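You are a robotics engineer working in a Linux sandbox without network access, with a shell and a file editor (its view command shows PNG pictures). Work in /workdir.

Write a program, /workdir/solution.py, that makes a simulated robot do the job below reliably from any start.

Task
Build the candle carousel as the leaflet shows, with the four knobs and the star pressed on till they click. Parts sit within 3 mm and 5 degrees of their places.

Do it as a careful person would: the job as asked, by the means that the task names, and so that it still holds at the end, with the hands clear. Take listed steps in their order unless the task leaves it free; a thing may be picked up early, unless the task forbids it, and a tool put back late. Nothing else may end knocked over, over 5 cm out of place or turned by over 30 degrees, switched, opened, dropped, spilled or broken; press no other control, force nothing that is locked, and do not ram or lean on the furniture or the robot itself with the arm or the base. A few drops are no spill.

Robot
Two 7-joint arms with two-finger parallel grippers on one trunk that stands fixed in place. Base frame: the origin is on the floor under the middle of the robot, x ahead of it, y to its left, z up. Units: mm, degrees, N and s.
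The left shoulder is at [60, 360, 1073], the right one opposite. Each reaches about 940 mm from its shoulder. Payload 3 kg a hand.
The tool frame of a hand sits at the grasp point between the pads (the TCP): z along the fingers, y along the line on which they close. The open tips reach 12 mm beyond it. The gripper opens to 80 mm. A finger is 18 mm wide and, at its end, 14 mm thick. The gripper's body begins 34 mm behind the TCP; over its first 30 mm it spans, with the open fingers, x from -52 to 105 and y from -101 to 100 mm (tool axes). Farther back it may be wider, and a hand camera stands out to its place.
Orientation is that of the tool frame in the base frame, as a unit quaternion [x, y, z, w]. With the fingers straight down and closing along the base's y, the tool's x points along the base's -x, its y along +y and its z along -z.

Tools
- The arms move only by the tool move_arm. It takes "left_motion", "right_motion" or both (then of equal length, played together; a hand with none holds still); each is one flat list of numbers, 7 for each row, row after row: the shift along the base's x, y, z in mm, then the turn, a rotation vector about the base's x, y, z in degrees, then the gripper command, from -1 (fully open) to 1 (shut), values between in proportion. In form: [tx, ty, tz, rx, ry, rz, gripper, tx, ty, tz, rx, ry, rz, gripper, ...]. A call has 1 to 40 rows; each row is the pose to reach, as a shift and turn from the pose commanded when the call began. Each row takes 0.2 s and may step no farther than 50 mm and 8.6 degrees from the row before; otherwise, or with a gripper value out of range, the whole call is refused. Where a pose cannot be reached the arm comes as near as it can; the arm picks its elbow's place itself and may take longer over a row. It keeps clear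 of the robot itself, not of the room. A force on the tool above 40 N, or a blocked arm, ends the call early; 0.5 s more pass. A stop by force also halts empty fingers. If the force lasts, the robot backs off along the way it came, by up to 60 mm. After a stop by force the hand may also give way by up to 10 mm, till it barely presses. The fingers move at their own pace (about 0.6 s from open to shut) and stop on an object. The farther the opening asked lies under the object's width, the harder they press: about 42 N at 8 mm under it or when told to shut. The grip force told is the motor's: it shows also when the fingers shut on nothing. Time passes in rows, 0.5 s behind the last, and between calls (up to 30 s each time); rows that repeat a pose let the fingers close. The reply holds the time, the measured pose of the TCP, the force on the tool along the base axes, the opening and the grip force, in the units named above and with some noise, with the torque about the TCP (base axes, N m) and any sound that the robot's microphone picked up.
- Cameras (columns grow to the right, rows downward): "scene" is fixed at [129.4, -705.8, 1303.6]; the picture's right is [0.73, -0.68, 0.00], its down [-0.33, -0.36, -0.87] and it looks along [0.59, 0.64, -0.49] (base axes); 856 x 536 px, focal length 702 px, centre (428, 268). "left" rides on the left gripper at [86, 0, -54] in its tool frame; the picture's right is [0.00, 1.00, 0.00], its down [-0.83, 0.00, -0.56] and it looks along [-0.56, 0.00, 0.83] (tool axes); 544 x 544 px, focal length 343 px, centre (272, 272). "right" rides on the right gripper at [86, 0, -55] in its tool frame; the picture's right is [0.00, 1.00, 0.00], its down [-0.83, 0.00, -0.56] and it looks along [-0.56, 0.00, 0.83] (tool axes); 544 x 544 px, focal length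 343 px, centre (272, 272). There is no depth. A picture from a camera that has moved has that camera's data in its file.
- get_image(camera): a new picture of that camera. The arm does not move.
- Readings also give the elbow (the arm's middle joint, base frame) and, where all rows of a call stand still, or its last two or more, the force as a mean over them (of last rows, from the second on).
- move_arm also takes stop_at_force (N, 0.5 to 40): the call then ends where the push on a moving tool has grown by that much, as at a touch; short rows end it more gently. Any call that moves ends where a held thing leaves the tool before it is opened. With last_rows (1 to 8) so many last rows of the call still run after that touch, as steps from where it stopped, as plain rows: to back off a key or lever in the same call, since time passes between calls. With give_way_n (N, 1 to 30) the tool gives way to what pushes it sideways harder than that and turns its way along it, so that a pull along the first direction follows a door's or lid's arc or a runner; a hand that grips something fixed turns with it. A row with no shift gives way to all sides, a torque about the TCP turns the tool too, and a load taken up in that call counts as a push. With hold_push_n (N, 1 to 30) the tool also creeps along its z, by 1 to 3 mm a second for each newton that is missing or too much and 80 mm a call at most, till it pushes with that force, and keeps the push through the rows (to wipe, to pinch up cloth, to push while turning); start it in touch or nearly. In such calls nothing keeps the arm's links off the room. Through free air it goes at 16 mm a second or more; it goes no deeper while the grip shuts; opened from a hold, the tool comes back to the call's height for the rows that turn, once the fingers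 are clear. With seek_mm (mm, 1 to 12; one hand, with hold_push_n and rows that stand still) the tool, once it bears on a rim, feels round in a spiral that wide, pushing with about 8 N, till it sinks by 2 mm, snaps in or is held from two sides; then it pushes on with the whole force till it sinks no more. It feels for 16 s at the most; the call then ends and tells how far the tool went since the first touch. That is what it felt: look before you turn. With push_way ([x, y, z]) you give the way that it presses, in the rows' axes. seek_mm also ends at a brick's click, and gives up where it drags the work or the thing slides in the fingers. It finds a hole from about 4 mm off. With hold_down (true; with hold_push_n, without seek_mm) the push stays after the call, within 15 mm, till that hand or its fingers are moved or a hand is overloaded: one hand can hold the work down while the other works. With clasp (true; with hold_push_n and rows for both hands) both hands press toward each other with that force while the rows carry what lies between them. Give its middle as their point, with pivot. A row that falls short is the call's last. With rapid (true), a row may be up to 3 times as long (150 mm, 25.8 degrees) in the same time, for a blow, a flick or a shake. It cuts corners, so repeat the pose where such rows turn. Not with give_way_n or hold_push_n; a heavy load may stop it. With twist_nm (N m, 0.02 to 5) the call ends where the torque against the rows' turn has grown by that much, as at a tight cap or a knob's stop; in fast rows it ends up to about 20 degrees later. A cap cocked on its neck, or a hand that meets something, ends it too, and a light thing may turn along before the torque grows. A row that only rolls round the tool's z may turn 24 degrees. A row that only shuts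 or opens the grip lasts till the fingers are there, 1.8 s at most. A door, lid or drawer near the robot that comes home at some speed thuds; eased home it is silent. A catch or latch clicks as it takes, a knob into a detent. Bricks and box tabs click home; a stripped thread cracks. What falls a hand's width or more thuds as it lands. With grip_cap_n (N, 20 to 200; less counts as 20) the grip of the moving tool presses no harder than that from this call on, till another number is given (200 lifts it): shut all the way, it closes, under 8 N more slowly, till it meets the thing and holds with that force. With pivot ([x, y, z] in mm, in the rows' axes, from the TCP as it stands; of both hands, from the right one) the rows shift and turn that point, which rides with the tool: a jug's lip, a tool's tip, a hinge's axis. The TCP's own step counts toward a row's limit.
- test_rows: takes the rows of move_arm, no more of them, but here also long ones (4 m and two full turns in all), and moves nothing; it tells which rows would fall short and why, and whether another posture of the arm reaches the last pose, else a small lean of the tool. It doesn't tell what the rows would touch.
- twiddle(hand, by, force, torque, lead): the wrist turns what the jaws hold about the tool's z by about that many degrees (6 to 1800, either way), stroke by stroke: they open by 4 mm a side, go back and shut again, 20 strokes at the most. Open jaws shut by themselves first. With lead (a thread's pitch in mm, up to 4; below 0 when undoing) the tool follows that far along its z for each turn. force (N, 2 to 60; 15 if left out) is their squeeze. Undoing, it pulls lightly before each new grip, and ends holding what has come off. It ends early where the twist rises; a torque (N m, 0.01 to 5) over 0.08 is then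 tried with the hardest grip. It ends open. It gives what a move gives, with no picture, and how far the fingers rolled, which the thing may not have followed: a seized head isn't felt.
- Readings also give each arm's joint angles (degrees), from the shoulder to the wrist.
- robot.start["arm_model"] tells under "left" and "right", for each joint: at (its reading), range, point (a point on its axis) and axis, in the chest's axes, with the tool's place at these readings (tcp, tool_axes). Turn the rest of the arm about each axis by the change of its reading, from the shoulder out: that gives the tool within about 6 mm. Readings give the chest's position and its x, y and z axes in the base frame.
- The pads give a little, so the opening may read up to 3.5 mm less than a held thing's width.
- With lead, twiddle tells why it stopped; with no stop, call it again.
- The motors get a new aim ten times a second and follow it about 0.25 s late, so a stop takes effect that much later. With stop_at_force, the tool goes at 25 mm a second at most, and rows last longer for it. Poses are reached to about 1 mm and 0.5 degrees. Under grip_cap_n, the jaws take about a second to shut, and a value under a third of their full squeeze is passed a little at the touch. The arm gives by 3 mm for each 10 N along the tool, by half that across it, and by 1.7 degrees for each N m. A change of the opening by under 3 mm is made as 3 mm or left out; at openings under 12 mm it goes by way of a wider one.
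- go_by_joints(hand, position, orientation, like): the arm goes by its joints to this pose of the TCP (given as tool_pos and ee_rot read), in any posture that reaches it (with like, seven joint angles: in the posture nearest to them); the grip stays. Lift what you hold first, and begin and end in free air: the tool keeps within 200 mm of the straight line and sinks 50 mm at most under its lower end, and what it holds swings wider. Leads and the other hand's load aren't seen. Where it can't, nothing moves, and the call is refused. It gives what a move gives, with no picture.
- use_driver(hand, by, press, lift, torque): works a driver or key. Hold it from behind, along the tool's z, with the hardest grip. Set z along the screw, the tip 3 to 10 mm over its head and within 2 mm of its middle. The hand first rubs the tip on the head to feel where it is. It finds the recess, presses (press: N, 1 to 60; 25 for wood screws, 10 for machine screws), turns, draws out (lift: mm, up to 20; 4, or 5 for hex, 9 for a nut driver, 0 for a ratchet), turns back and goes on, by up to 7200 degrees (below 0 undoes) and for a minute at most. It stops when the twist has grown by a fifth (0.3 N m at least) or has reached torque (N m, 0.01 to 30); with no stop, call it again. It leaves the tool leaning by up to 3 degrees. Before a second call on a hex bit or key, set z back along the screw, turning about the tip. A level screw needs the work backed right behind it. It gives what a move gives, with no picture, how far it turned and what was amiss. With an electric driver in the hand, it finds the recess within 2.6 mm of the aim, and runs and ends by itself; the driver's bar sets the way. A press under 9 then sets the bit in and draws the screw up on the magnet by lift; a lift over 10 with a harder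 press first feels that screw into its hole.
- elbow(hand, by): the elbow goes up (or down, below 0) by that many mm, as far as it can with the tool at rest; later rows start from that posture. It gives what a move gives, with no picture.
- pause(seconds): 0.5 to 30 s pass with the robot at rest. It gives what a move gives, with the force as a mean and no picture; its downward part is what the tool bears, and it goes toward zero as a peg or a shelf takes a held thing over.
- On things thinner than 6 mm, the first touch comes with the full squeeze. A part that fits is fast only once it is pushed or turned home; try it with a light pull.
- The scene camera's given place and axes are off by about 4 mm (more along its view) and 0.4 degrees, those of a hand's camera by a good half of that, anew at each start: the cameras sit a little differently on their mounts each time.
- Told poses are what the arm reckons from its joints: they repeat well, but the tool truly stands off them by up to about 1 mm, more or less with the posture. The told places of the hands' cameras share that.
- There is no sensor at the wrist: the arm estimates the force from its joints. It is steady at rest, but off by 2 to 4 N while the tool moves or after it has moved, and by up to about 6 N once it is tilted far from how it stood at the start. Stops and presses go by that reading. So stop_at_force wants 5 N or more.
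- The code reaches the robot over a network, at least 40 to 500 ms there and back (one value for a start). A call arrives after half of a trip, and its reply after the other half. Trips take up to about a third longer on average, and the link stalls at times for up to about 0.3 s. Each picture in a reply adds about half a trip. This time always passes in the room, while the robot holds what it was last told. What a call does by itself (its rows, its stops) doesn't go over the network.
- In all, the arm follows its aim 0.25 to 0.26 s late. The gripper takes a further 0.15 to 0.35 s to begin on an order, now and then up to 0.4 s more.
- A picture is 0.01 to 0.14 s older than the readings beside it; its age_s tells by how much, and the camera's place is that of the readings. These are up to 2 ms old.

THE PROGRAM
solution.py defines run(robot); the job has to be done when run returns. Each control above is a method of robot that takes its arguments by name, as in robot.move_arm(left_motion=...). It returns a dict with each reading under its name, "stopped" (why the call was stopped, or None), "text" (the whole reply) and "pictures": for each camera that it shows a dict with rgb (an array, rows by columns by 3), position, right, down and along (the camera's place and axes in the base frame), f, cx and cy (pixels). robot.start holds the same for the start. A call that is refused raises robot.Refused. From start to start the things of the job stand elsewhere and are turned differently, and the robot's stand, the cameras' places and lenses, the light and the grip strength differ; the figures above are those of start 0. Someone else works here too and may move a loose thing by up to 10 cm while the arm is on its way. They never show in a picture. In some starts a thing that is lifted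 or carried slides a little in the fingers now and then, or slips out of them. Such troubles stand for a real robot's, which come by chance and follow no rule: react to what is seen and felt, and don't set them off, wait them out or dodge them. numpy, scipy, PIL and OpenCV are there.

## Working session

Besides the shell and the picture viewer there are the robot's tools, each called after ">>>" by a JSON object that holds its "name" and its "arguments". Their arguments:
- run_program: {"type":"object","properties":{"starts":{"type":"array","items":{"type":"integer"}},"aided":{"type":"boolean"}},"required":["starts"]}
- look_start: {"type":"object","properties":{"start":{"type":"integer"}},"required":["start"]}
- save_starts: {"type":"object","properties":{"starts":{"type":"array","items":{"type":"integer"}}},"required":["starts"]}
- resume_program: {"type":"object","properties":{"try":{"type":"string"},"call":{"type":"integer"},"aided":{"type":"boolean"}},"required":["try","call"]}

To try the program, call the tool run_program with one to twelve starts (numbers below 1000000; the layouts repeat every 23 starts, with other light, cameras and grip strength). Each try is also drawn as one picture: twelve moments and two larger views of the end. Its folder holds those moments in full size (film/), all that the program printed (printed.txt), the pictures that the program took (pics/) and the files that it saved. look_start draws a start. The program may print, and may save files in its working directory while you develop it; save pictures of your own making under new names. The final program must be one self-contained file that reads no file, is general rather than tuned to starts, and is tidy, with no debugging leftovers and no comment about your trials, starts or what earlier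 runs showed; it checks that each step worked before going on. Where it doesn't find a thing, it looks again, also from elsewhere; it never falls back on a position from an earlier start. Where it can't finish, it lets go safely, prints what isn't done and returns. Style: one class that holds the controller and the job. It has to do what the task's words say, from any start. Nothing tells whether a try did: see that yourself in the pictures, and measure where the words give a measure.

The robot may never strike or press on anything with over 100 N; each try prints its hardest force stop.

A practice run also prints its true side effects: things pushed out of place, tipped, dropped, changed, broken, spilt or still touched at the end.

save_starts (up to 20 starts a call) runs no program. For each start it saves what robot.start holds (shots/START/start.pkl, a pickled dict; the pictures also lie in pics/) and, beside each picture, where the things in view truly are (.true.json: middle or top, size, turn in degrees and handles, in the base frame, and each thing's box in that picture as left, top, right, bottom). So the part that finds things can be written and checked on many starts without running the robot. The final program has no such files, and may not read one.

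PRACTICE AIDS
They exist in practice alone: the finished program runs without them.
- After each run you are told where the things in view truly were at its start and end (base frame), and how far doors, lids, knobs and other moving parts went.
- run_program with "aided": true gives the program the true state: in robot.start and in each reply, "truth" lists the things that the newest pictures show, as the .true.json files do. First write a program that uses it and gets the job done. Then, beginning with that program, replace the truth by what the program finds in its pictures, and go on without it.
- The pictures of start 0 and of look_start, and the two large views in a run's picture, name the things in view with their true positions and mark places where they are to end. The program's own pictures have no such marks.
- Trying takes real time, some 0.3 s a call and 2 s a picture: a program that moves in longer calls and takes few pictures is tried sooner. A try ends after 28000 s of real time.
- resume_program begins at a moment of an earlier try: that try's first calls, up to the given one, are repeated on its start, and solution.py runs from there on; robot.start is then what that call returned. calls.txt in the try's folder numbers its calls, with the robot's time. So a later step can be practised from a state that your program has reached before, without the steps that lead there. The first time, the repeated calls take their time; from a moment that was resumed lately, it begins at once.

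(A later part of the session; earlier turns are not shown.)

View /workdir/v/m.png

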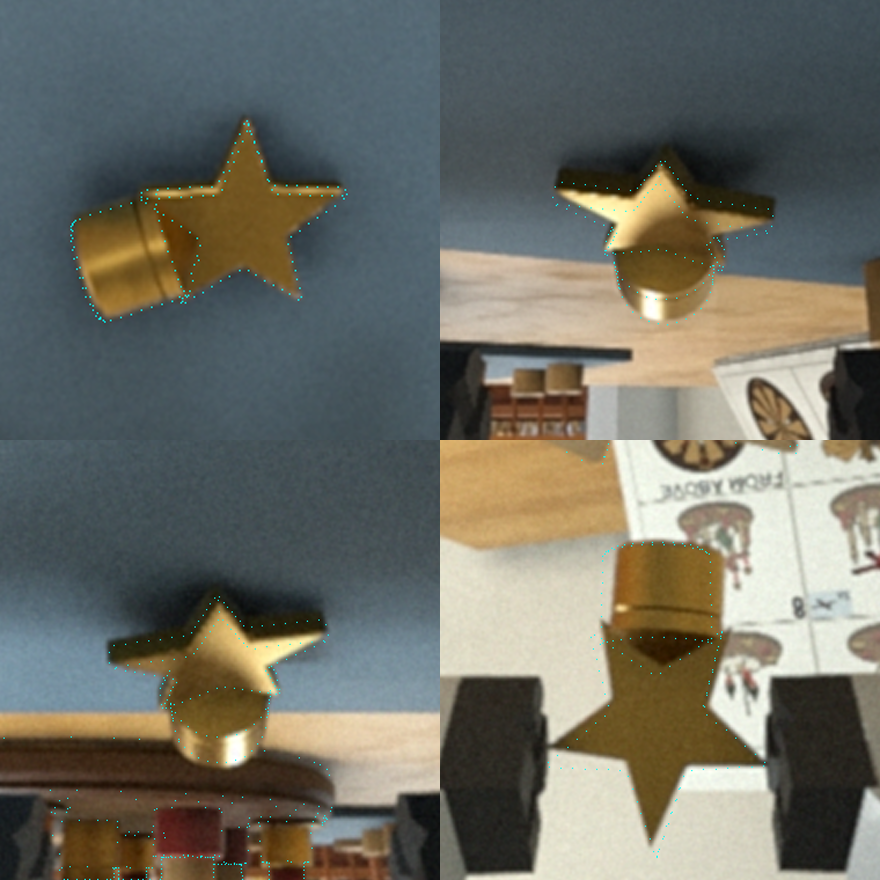

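```bash
cd /workdir && wc -l src/*.py && cat build.py && cat harness.py
```

```text
   79 src/a_head.py
  145 src/b_shapes.py
  177 src/c_parts.py
  172 src/d_vision.py
  209 src/e_search.py
  354 src/f_room.py
  671 src/g_job.py
 1807 total
import glob
def text(skip=()): return ''.join(open(f).read() for f in sorted(glob.glob('/workdir/src/*.py')) if not any(k in f for k in skip))
if __name__=='__main__':
    t=text(); open('/workdir/lib.py','w').write(t)
"""dev wrapper: logs calls, fits and views of lib.Carousel"""
import os
os.environ['OMP_NUM_THREADS']='1'; os.environ['OPENBLAS_NUM_THREADS']='1'
import sys, gzip, json, pickle, time, traceback, shutil, importlib.util
import numpy as np, cv2
cv2.setNumThreads(1)
MAXH=int(open('/workdir/maxh.txt').read())
def load():
    shutil.copy('/workdir/lib.py','lib_used.py')
    sp=importlib.util.spec_from_file_location('lib','lib_used.py'); m=importlib.util.module_from_spec(sp); sys.modules['lib']=m; sp.loader.exec_module(m); return m
def ps(L,p): return '(%.1f %.1f %.1f | t%.1f az%.0f yaw%.1f)'%(*p[:3,3],L.angle(p[:3,2],L.UP),L.heading(p[:3,2]),L.heading(p[:3,0]))
class Spy:
    def __init__(s,robot,log,L): s.r=robot; s.start=robot.start; s.Refused=robot.Refused; s.log=log; s.n=0; s.truth=None; s.L=L
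    def __getattr__(s,name):
        f=getattr(s.r,name)
        def call(**kw):
            s.n+=1
            try: r=f(**kw)
            except s.r.Refused as e: s.log('  #%d REFUSED %s %s'%(s.n,name,e)); raise
            if name=='get_image': s.truth=r.get('truth'); return r
            pass
            h='left' if 'left_motion' in kw or kw.get('hand')=='left' else 'right'
            if h+'_tool_pos' not in r: s.log('  #%d %s %s'%(s.n,name,r['text'])); return r
            std=('tool_pos','ee_rot','_force','torque','width','angles','elbow',"z of",'position','axes','mean force')
            ex={k:v for k,v in r.items() if not k.endswith(std) and not k.startswith('stop') and k not in('text','time_s','truth','pictures')}
            m=kw.get(h+'_motion',[0]*7); o={k:v for k,v in kw.items() if not k.endswith('_motion')}
            s.log('  #%d %.0fs %s n%d d(%.1f %.1f %.1f)%s -> %s F%s w%.1f j%s %s %s'%(s.n,r['time_s'],h[0],len(m)//7,*m[-7:-4],o or '',r[h+'_tool_pos'],r[h+'_force'],r[h+'_grip_width'],[round(a) for a in r[h+'_joint angles']],r['stopped'] or '',ex or ''))
            return r
        return call
def make(robot):
    L=load(); out=open('log.txt','w'); t0=time.time(); stack=[]
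    def log(t): out.write(t+'\n'); out.flush()
    spy=Spy(robot,log,L); C=L.Carousel; dump=open('views.pkl','wb'); count=[0]; hitches=[0]; fits=[]
    def short(a):
        if isinstance(a,np.ndarray): return ps(L,a) if a.shape==(4,4) else str(np.round(a,1))
        if hasattr(a,'name'): return a.name
        if hasattr(a,'kind'): return a.kind+ps(L,a.pose)
        if hasattr(a,'style'): return 'move[%.1f arm%d seat%s open%d pick%s put%s]'%(a.cost,a.arm,a.seat,a.style.opening,ps(L,a.start@a.style.grasp),ps(L,a.goal@a.style.grasp))
        if hasattr(a,'cost'): return 'nomove'
        if isinstance(a,(str,int,float,bool,np.bool_)) or a is None: return str(a)
        return '.'
    def wrap(name):
        f=getattr(C,name)
        def g(self,*a,**k):
            if name=='advance':
                os.makedirs('states',exist_ok=True); log('STATE call %d'%spy.n)
                with gzip.open('states/%d.pkl'%spy.n,'wb',1) as f_: pickle.dump(dict({k:v for k,v in vars(self).items() if k not in('robot','log','reading','holders','take_stock')},holders=[([k for k in L.PARTS if L.PARTS[k].holder is s][0],p) for s,p in self.holders],reading={k:v for k,v in self.reading.items() if k not in('pictures','truth')}),f_)
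            log('%s> %s %s  [%.0f]'%(' '*len(stack),name,' '.join(map(short,a)),time.time()-t0)); stack.append(name)
            if name=='free_hands':
                hitches[0]+=1
                if hitches[0]>MAXH+1: raise KeyError('too many hitches')
            n0=len(fits)
            try: r=f(self,*a,**k)
            except Exception as e:
                log('!! %s: %r'%(name,e))
                if not isinstance(e,RuntimeError): log(traceback.format_exc())
                raise
            finally:
                stack.pop()
                if name=='follow_base' and fits: log(fits[-1][1])
                elif name in('measure_held','stands_at','follow_turntable','measure_seat') and fits: log(max(fits)[1])
                elif name in('pick',) and fits:
                    log(fits[0][1])
                    if fits[1:]: log(max(fits[1:])[1])
                del fits[:]
            if name=='take_stock':
                for t in self.things: log('   stock %s seat %s'%(short(t),t.seat))
                pickle.dump(('stock',[(t.kind,t.pose,t.seat) for t in self.things],self.ground),dump)
            elif name=='inspect': log('   = '+short(a[0]))
            elif r is not None and not hasattr(r,'name') and short(r)!='.': log('%s< %s %s'%(' '*len(stack),name,short(r)))
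            return r
        setattr(C,name,g)
    for n in ('take_stock','inspect','measure_held','follow_base','measure_seat','stands_at','check_seat','press_on_top','seat_part','push','free_hands','clear_lane','working_place','pick','set_down','insert','press','plan_for','advance','draw_base_near','recover','let_go','look_at','clear_way','shove','follow_turntable','bring_out'):
        if hasattr(C,n): wrap(n)
    fit=L.fit
    def fit2(shape,start,views,*a,**k):
        r=fit(shape,start,views,*a,**k)
        if sys._getframe(1).f_code.co_name in('follow_base','measure_held','measure_seat','stands_at','pick','<genexpr>') and stack and stack[-1] in('measure_held','measure_seat','stands_at','pick','follow_base','follow_turntable'):
            fits.append((r.score,'     fit %s %.2f/%.0f %s d%s'%(stack[-1],r.share,r.seen,ps(L,r.pose),np.round(r.pose[:3,3]-start[:3,3],1))))
        return r
    L.fit=fit2
    vo=C.view_of; seen=set()
    def view_of(self,hand,pic):
        v=vo(self,hand,pic)
        if hand.balance:
            pickle.dump(('view',dict(i=count[0],call=spy.n,hand=hand.name,png=cv2.imencode('.png',v.rgb)[1],pic={k:x for k,x in pic.items() if k!='rgb'},pose=v.pose,tool=v.tool,w=self.width(hand),balance=hand.balance,stack=list(stack),truth=spy.truth,
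                things=[(t.kind,t.pose,t.seat) for t in self.things],held=hand.held and (hand.held.kind,hand.held.pose))),dump); dump.flush()
            if 'take_stock' not in stack:
                log('    view %d %s'%(count[0],ps(L,v.tool)))
            count[0]+=1
        return v
    C.view_of=view_of
    if robot.start.get('time_s',0)>1:
        run_,call=json.load(open('/workdir/resume.json')); c=C.__new__(C); vars(c).update(pickle.load(gzip.open('/workdir/runs/%s/states/%d.pkl'%(run_,call)))); c.robot=spy; spy.n=call
        c.holders=[(L.PARTS[k].holder,p) for k,p in c.holders]; ts=c.take_stock; first=[1]
        c.take_stock=lambda: first.pop() if first else ts(); c.unchecked=c.unchecked or []; c.snapped=False; c.resumed=True; c.tried=[]; vars(c).setdefault('early_moves',0); [vars(t).setdefault('home',True) for t in c.things]
    else: c=C(spy)
    c.log=log
    return L,c
def run(robot):
    L,c=make(robot)
    try:
        if getattr(c,'resumed',0) and os.path.exists('/workdir/exp.py'):
            g={}; exec(open('/workdir/exp.py').read(),dict(vars(L),ps=lambda p:ps(L,p)),g); g['experiment'](c)
        else: c.build()
    except Exception: c.log(traceback.format_exc()); print(traceback.format_exc()[-90:])
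def scout(robot):
    """survey, then close looks at the small parts"""
    L,c=make(robot); c.take_stock()
    for t in c.all_of('knob')+c.all_of('star')+[t for t in c.all_of('tree') if t.pose[2,2]<0.7]:
        try: c.inspect(t)
        except RuntimeError as e: pass
full=run
def run(robot):
    s=int(os.getcwd().split('start')[-1].split('/')[0]) if 'start' in os.getcwd() else 0
    try: (scout if 2300<=s<2323 else full)(robot)
    except Exception: print(traceback.format_exc()[-600:])
```

```bash
cd /workdir && cat src/a_head.py src/b_shapes.py src/c_parts.py
```

```text
"""Builds the candle carousel in the order of its leaflet.

Parts are found by colour in the hand cameras' pictures and measured by fitting their outlines.
Grasps and ways are chosen for clearance against a model of everything on the table.
Lengths are in mm, angles in degrees, and a pose is a 4 x 4 matrix.
"""
from copy import copy
from functools import lru_cache
from itertools import product
from types import SimpleNamespace as Record

import cv2
import numpy as np
from scipy import ndimage
from scipy.spatial.transform import Rotation

UP = np.array([0.0, 0.0, 1.0])


# ---------------------------------------------------------------- poses

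def pose(place=(0, 0, 0), turn=(0, 0, 0)):
    """A pose from a place and a rotation vector (or rotation matrix)."""
    out = np.eye(4)
    out[:3, 3] = place
    out[:3, :3] = turn if np.ndim(turn) == 2 else cv2.Rodrigues(np.radians(np.array(turn, float)))[0]
    return out


def inverse(a):
    return np.linalg.inv(a)


def apply(a, points):
    return np.asarray(points, float) @ a[:3, :3].T + a[:3, 3]


def shifted(a, by):
    return pose(a[:3, 3] + by, a[:3, :3])


def turn_of(matrix):
    return Rotation.from_matrix(matrix[:3, :3]).as_rotvec(degrees=True)


def unit(v):
    return v / np.maximum(np.linalg.norm(v, axis=-1, keepdims=True), 1e-9)


def length(v):
    return float(np.linalg.norm(v))


def angle(a, b):
    return float(np.degrees(np.arccos(np.clip(unit(a) @ unit(b), -1, 1))))


def heading(v):
    return float(np.degrees(np.arctan2(v[1], v[0])))


def toward(azimuth):
    return np.array([np.cos(np.radians(azimuth)), np.sin(np.radians(azimuth)), 0.0])


def wrap(degrees):
    return (degrees + 180) % 360 - 180


def swing(a, b):
    """The shortest rotation (as a vector) that takes direction a to b."""
    axis = np.cross(a, b)
    return unit(axis if length(axis) > 1e-6 else np.cross(a, [0.6, 0.8, 0.0])) * angle(a, b)


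def standing(place, yaw=0.0):
    return pose(place, (0, 0, yaw))


# ---------------------------------------------------------------- shapes

CELL, RIM = 0.25, 12.0


def distance_table(outline):
    """Signed distances to a polygon on a grid, and the grid's corner."""
    corner = outline.min(0) - RIM
    size = np.ceil((outline.max(0) + RIM - corner) / CELL).astype(int) + 1
    inside = np.zeros(size[::-1], np.uint8)
    cv2.fillPoly(inside, [np.round((outline - corner) / CELL * 16).astype(np.int32)], 1, shift=4)
    table = cv2.distanceTransform(1 - inside, cv2.DIST_L2, 5) - cv2.distanceTransform(inside, cv2.DIST_L2, 5)
    return (table + 1) * CELL, corner


def along(a, b, step):
    count = max(int(round(length(b - a) / step)), 1)
    return a + np.outer((np.arange(count) + 0.5) / count, b - a)


def edge_rows(points, tangent, side_a, side_b, span):
    """Edge samples: point, tangent, the normals of the two faces that meet there, length stood for."""
    columns = [np.broadcast_to(c, points.shape) for c in (points, tangent, side_a, side_b)]
    return np.column_stack(columns + [np.full(len(points), span)])


def lathe(profile, colour, at=(0, 0, 0), step=1.5):
    """A turned piece; profile lists (radius, height) from the bottom outward and up."""
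    profile = np.array(profile, float)
    sides = unit(np.diff(profile, axis=0))
    normals = sides[:, ::-1] * [1, -1]

    def ring(radius, height, angles):
        return np.column_stack([radius * np.cos(angles), radius * np.sin(angles), np.full(len(angles), height)])

    rows, skin = [], []
    for i, (a, b) in enumerate(zip(profile, profile[1:])):
        count = int(np.clip(2 * np.pi * max(a[0], b[0]) / step, 32, 240))
        angles, half = np.arange(count) * 2 * np.pi / count, np.pi / count
        if abs(sides[i, 1]) > 0.05:
            for point in along(a, b, step):
                rows.append(edge_rows(ring(*point, angles), ring(*sides[i], angles), ring(*normals[i], angles - half),
                                      ring(*normals[i], angles + half), min(length(b - a), step)))
        if i and normals[i - 1] @ sides[i] < 0:
            rows.append(edge_rows(ring(*a, angles), ring(1, 0, angles + np.pi / 2), ring(*normals[i - 1], angles),
                                  ring(*normals[i], angles), a[0] * 2 * half))
        spacing = 4.0 if profile[:, 0].max() < 30 else 7.0
        for point in along(a, b, spacing) if length(b - a) < 2 else np.vstack([along(a, b, spacing), b]):
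            count = max(int(2 * np.pi * point[0] / spacing), 5)
            skin.append(ring(*point, np.arange(count) * 2 * np.pi / count))
    whole = np.vstack([profile, profile[::-1] * [-1, 1]]) if profile[0, 0] == 0 else profile
    return make_piece(rows, skin, whole, None, colour, pose(at))


def plate(outline, low, high, colour, frame=None, step=1.5):
    """A flat piece; outline runs anticlockwise in its frame's x and y, low and high bound its z."""
    outline = np.array(outline, float)
    corners = np.column_stack([outline, np.zeros(len(outline))])
    sides = unit(np.roll(corners, -1, 0) - corners)
    normals = np.cross(sides, UP)
    rows, skin = [], []
    for i, (a, b) in enumerate(zip(corners, np.roll(corners, -1, 0))):
        for height, face in ((low, -UP), (high, UP)):
            points = along(a, b, step) + height * UP
            rows.append(edge_rows(points, sides[i], normals[i], face, length(b - a) / len(points)))
            skin.append(along(a, b, 5.0) + height * UP)
        if normals[i - 1] @ sides[i] < 0:
            rows.append(edge_rows(along(a + low * UP, a + high * UP, step), UP, normals[i - 1], normals[i], step))
    grid = np.mgrid[tuple(slice(a, b, 7.0) for a, b in zip(outline.min(0), outline.max(0)))].reshape(2, -1).T
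    skin += [[[*p, high]] for p in grid if cv2.pointPolygonTest(outline.astype(np.float32), tuple(p), False) > 0]
    return make_piece(rows, skin, outline, (low, high), colour, np.eye(4) if frame is None else frame)


def make_piece(rows, skin, outline, bounds, colour, frame):
    table, corner = distance_table(outline)
    return moved(Record(rows=np.vstack(rows), skin=np.vstack(skin), table=table, corner=corner, bounds=bounds,
                        colour=colour, into=np.eye(4)), frame)


def moved(piece, frame):
    rows = piece.rows.copy()
    rows[:, :12] = (rows[:, :12].reshape(-1, 3) @ frame[:3, :3].T).reshape(-1, 12)
    rows[:, :3] += frame[:3, 3]
    return Record(**dict(vars(piece), rows=rows, skin=apply(frame, piece.skin), into=piece.into @ inverse(frame)))


def make_shape(*pieces):
    """Joins pieces, leaving out flush seams and whatever lies inside another piece."""
    shape = Record(pieces=pieces)
    rows = np.vstack([np.column_stack([p.rows, np.full(len(p.rows), COLOURS.index(p.colour))]) for p in pieces])
    beyond = np.sort([distance(shape, rows[:, :3] + 0.8 * rows[:, k:k + 3]) for k in (6, 9)], axis=0)
    seam = (abs(beyond[0]) < 0.3) & (beyond[1] > 0.3)
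    rows = rows[(distance(shape, rows[:, :3]) > -0.4) & ~seam]
    skin = np.vstack([p.skin for p in pieces])
    shape.skin = skin[distance(shape, skin) > -0.4]
    shape.point, shape.tangent, shape.side_a, shape.side_b = rows[:, :12].reshape(-1, 4, 3).transpose(1, 0, 2).copy()
    shape.span, shape.colour = rows[:, 12], rows[:, 13].astype(int)
    shape.sharp = (shape.side_a * shape.side_b).sum(1) < 0.85
    shape.middle = (skin.min(0) + skin.max(0)) / 2
    shape.radius = np.linalg.norm(skin - shape.middle, axis=1).max() + 1
    return shape


def distance(shape, points):
    """Signed distance from points in the shape's frame to its surface."""
    best = np.full(len(points), 1e3)
    for piece in shape.pieces:
        local = apply(piece.into, points)
        flat = local[:, :2] if piece.bounds else np.column_stack([np.hypot(local[:, 0], local[:, 1]), local[:, 2]])
        cells = (flat - piece.corner) / CELL
        kept = np.clip(np.round(cells), 0, np.array(piece.table.shape[::-1]) - 1).astype(int)
        beyond = np.hypot(*(cells - kept).T) * CELL
        here = piece.table[kept[:, 1], kept[:, 0]] + np.where(beyond > CELL, 0.7 * beyond, 0)
        if piece.bounds:
            here = np.maximum(here, np.maximum(piece.bounds[0] - local[:, 2], local[:, 2] - piece.bounds[1]))
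        best = np.minimum(best, here)
    return best


def hidden(shape, points, eye, margin):
    """Which points the shape hides from the eye (all in the shape's frame)."""
    way = unit(eye - points)
    nearest = ((shape.middle - points) * way).sum(1)
    room = shape.radius ** 2 - ((shape.middle - points) ** 2).sum(1) + nearest ** 2
    half = np.sqrt(np.maximum(room, 0))
    gone, end = np.maximum(nearest - half, 0.8), np.minimum(nearest + half, np.linalg.norm(eye - points, axis=1))
    out = np.zeros(len(points), bool)
    live = np.flatnonzero(gone < end)
    for count in range(30):
        if not len(live):
            break
        gap = distance(shape, points[live] + gone[live, None] * way[live])
        out[live[gap < margin]] = True
        gone[live] += np.maximum(gap, 1.0 + 0.15 * count)
        live = live[(gap >= margin) & (gone[live] < end[live])]
    return out


def arc(centre, radius, first, last, count):
    angles = np.radians(np.linspace(first, last, count))
    return [(centre[0] + radius * np.cos(a), centre[1] + radius * np.sin(a)) for a in angles]


def tube(inner, outer, low, high, colour, at=(0, 0, 0)):
    return lathe([(inner, low), (outer, low), (outer, high), (inner, high)] + [(inner, low)] * (inner > 0), colour, at)


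# ---------------------------------------------------------------- the parts and the hand

TABLE, MAT = 740.0, 8.0

# Middle and half width of each colour in saturation, hue and brightness.
TONES = {
    "any": ((0, 0, 0), (99, 99, 99)),
    "red": ((1.00, -0.80, 4.0), (0.60, 0.52, 9.0)),
    "green": ((-0.03, 0.72, 4.0), (0.32, 0.45, 9.0)),
    "white": ((0.06, 0.06, 5.3), (0.22, 0.16, 0.7)),
    "steel": ((0.10, 0.06, 4.5), (0.32, 0.20, 9.0)),
    "dark": ((0.07, 0.05, 3.5), (0.40, 0.30, 1.1)),
    "wood": ((0.56, 0.21, 4.5), (0.15, 0.14, 9.0)),
    "brass": ((1.55, 0.73, 4.5), (0.88, 0.45, 9.0)),
    "brown": ((0.55, -0.05, 4.0), (0.28, 0.15, 9.0)),
    "blue": ((-0.34, 0.08, 4.0), (0.20, 0.18, 9.0)),
    "table": ((0.76, 0.25, 4.5), (0.20, 0.15, 9.0)),
}
COLOURS = list(TONES)

PILLAR_RING, CANDLE_RING, PEG_RING = 70.7, 82.0, 33.2


def base_shape():
    disc = lathe([(0, 0), (101, 0), (101, 16), (99, 18), (0, 18)], "brown")
    bush = [(0, 18), (11.75, 18), (11.75, 36), (4.8, 36), (3.3, 34.5), (3.3, 19), (0, 19)]
    socket = [(0, 18), (12, 18), (12, 33.5), (5.8, 33.5), (4.3, 32), (4.3, 18.5), (0, 18.5)]
    cup = [(0, 18), (16, 18), (16, 20), (10.3, 20), (10.3, 34.5), (8.3, 34.5), (7.3, 33.5), (7.3, 20), (0, 20)]
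    return make_shape(disc, lathe(bush, "brass"),
                      *[lathe(socket, "red", PILLAR_RING * toward(45 + 90 * k)) for k in range(4)],
                      *[lathe(cup, "brass", CANDLE_RING * toward(90 * k)) for k in range(4)])


def spindle_shape():
    shaft = [(0, 0), (2, 0), (3, 1), (3, 16), (4, 16), (4, 131), (2.7, 132), (2.7, 164.5), (1.5, 166), (0, 166)]
    return make_shape(tube(0, 11, 16, 22, "brass"), lathe(shaft, "steel"))


def turntable_shape():
    peg = [(0, 6), (3, 6), (3, 16), (2, 17), (0, 17)]
    return make_shape(lathe([(4.5, 1.5), (6, 0), (48.6, 0), (48.6, 6), (4.5, 6)], "white"), tube(4.5, 10, 6, 26, "wood"),
                      *[lathe(peg, "wood", PEG_RING * toward(120 * k)) for k in range(3)])


def tree_shape():
    trunk = [(0, 11), (3.4, 11), (3.4, 1.2), (4.6, 0), (8.8, 0), (8.8, 13), (0, 13)]
    crown = [(0, 13), (12.5, 13), (12.5, 23), (7, 25.5), (10, 25.5), (10, 33), (3.75, 37), (7.4, 37), (0.4, 54), (0, 54)]
    return make_shape(lathe(crown, "green"), lathe(trunk, "brown"))


def candle_shape():
    return make_shape(lathe([(0, 0), (6, 0), (7, 1), (7, 53.5), (3, 60), (0, 60)], "red"))


def pillar_shape():
    return make_shape(lathe([(0, 0), (3, 0), (4, 1), (4, 14), (9, 14), (9, 24), (6, 27.25), (8.5, 31), (6, 34.5),
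                             (9, 50), (8.25, 66), (6, 82), (8.5, 86), (6, 90), (9, 93), (9, 109), (4, 109), (4, 127),
                             (3, 128), (0, 128)], "wood"))


def brace_shape():
    arm = [(10, -7.5), (64, -7.5), (64, 7.5), (10, 7.5)]
    return make_shape(tube(4.8, 14, 0, 16, "red"),
                      *[tube(4.4, 11.5, 0, 8, "red", PILLAR_RING * toward(90 * k)) for k in range(4)],
                      *[plate(arm, 0, 8, "red", standing((0, 0, 0), 90 * k)) for k in range(4)])


def knob_shape():
    dome = [(9.6 * np.cos(a), 10.3 + 10.6 * np.sin(a)) for a in np.radians(np.arange(0, 90, 15))]
    return make_shape(lathe([(0, 9), (4.3, 9), (4.3, 1.2), (5.4, 0), (9.6, 0), *dome, (0, 20.9)], "wood"))


def fan_shape():
    blade = [(10, -3), (79.7, -16.2), (82.5, -13.5), (82.5, 13.5), (79.7, 16.2), (10, 3)]
    return make_shape(tube(2.8, 11.5, 0, 22, "wood"),
                      *[plate(blade, -1, 1, "wood", standing((0, 0, 12.2), 36 * k) @ pose(turn=(20, 0, 0)))
                        for k in range(10)])


def star_shape():
    """Its middle is that of the plate, about which it looks nearly the same in five turns."""
    points = [(6.6 if k % 2 else 15.7) * toward(90 + 36 * k)[:2] for k in range(10)]
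    shape = make_shape(lathe([(0, 9), (2.9, 9), (2.9, 1.2), (4.1, 0), (7.3, 0), (7.8, 0.5), (7.8, 13), (0, 18)], "brass"),
                       plate(points, -1.6, 1.6, "brass", pose((0, 0, 24), (90, 0, 0))))
    shape.middle, shape.radius = 24 * UP, 26.0
    return shape


def grip(at, width, dip, turns=24, azimuths=(0,), tilts=(-45, -32, -20, -10, 0, 10, 18, 25, 30, 34), asides=(0,), price=0):
    """A way to hold a part: the point between the pads, the width there, how far below it the fingers reach, in how
    many like places round the part it is found, the ways in which the fingers may point, and how far off the point."""
    return Record(at=np.array(at, float), width=width, dips=np.atleast_1d(dip), turns=turns, azimuths=azimuths,
                  tilts=tilts, asides=asides, price=price)


def crosswise(height, width, dip, turns=24):
    """A grip on the sides of a lying part."""
    return grip((0, 0, height), width, dip, turns, (90, 270))


def lengthwise(long, dip, turns=24):
    """A grip on the ends of a lying part, to get it away from an edge that it has rolled against."""
    return grip((0, 0, long / 2), long, dip, turns, (0, 180), (-15, 0, 15), (0, -4, 4), 3)


def part(shape, host, seats, entry, upright, lying=(), tilts=(0,), period=0, lean=2.0, topples=None, holder=None,
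         yaws=24, clicks=False):
    """A kind of part.

    host: the kind that it goes on. seats: its places on the base (for trees, on the turntable).
    entry: how far it goes down from where it meets the host. upright, lying: its grips. tilts: how it may rest.
    period: the turn after which it looks the same (0 if round). lean: how far it may lean when upright.
    topples: the lean up to which it rights itself (None if it cannot stand). holder: the cup that it comes in.
    yaws: in how many turns it may sit in its seat."""
    return Record(shape=shape, host=host, seats=seats, entry=entry, upright=upright, lying=lying, tilts=tilts,
                  period=period, lean=lean, topples=topples, holder=holder, yaws=yaws, clicks=clicks,
                  pushes=(20, 30) if clicks else (13,))


def ring_of(count, radius, height, first=0.0):
    return [pose(radius * toward(first + 360 * k / count) + height * UP) for k in range(count)]


def holder_shape(radius, height, bore):
    return make_shape(tube(bore, radius, -2, height - 2, "table"))


PARTS = {
    "base": part(base_shape(), None, [np.eye(4)], 0, grip((0, 0, 29), 23.5, 8, 4, (0, 22, 45, 67)), period=90, lean=0.02),
    "spindle": part(spindle_shape(), "base", ring_of(1, 0, 20), 16, grip((0, 0, 145), 5.4, 10), [crosswise(115, 8, 3)],
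                    (0, 93), holder=holder_shape(10, 16, 3.5)),
    "turntable": part(turntable_shape(), "spindle", ring_of(1, 0, 42), 144,
                      grip((PEG_RING, 0, 12), 6, 4.5, 3, (150, 165, 180, 195, 210)), period=120, lean=8, topples=0),
    "tree": part(tree_shape(), "turntable", ring_of(3, PEG_RING, 6), 11, grip((0, 0, 18), 25, 4),
                 [crosswise(20, 25, (10, 7, 3)), lengthwise(54, 8)], (0, 92), topples=8),
    "candle": part(candle_shape(), "base", ring_of(4, CANDLE_RING, 21), 14, grip((0, 0, 44), 14, 9),
                   [crosswise(42, 14, 5.5), lengthwise(60, 5)], (0, 90), topples=0, holder=holder_shape(14, 14, 7.5)),
    "pillar": part(pillar_shape(), "base", ring_of(4, PILLAR_RING, 20, 45), 14, grip((0, 0, 101), 18, 8),
                   [crosswise(101, 18, 7)], (0, 90), holder=holder_shape(11, 16, 4.5)),
    "brace": part(brace_shape(), "pillar", [standing((0, 0, 129), 45)], 60, grip((42, 0, 4), 15, (10, 6, 2.5), 4, (0, 180)),
                  period=90, lean=6, topples=0, yaws=4),
    "knob": part(knob_shape(), "brace", ring_of(4, PILLAR_RING, 137, 45), 11, grip((0, 0, 6), 19, 4.3),
                 [crosswise(11, 19, (8.3, 4.5)), lengthwise(21, 7)], (0, 28, 90, 152, 180), topples=16, clicks=True),
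    "fan": part(fan_shape(), "spindle", ring_of(1, 0, 154), 33, grip((0, 0, 19), 23, 2.5, 10, (0, 18)),
                period=36, lean=6, topples=0),
    "star": part(star_shape(), "fan", ring_of(1, 0, 176.5), 11, grip((0, 0, 26), 3.5, 7, 2),
                 [crosswise(29.5, 29.5, 2.5, 1), lengthwise(40, 3.5, 1)], (0, 101), period=180, topples=9, clicks=True),
}

DOWN = pose(turn=(0, 180, 0))
CAMERA = pose((85.7, 0, -54), (0, -34.24, 0)) @ pose(turn=(0, 0, 90))


def pad_edges(opening):
    """The straight edges of both finger pads that the hand's camera sees, in the tool frame."""
    rows = []
    for side in (1, -1):
        for a, b, out in (((8.7, 9, 10.0), (8.7, 3, 10.0), UP), ((10.16, 9.3, -5), (10.16, 9.3, 7), (0, side, 0)),
                          ((6, 7.98, -6.46), (-7, 7.98, -6.46), (0, side, 0)),
                          ((-8.7, 9.5, -5.33), (-8.7, 3, -5.33), (-1, 0, 0))):
            a, b = (np.add(end, (0, opening / 2, 0)) * (1, side, 1) for end in (a, b))
            eye, out = unit(CAMERA[:3, 3] - a), 0.1 * np.array(out)
            rows.append(edge_rows(along(a, b, 0.7), unit(b - a), out + eye, out - eye, 0.7))
    rows = np.vstack(rows)
    return Record(pieces=(), point=rows[:, :3], tangent=rows[:, 3:6], side_a=rows[:, 6:9], side_b=rows[:, 9:12],
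                  span=rows[:, 12], colour=np.full(len(rows), COLOURS.index("dark")), sharp=np.ones(len(rows), bool))


@lru_cache(None)
def fingers(opening):
    """Both fingers in the tool frame."""
    pad, shank = [(0, -7), (15, -7), (14, 12), (0, 12)], [(7, -7), (17, -40), (29, -40), (15, -7)]
    frame = pose(turn=[[0, 0, 1], [1, 0, 0], [0, 1, 0]])
    return make_shape(*[plate(np.add(outline, (opening / 2, 0))[::side] * (side, 1), -10.5, 10.5, "any", frame)
                        for side in (1, -1) for outline in (pad, shank)])
```

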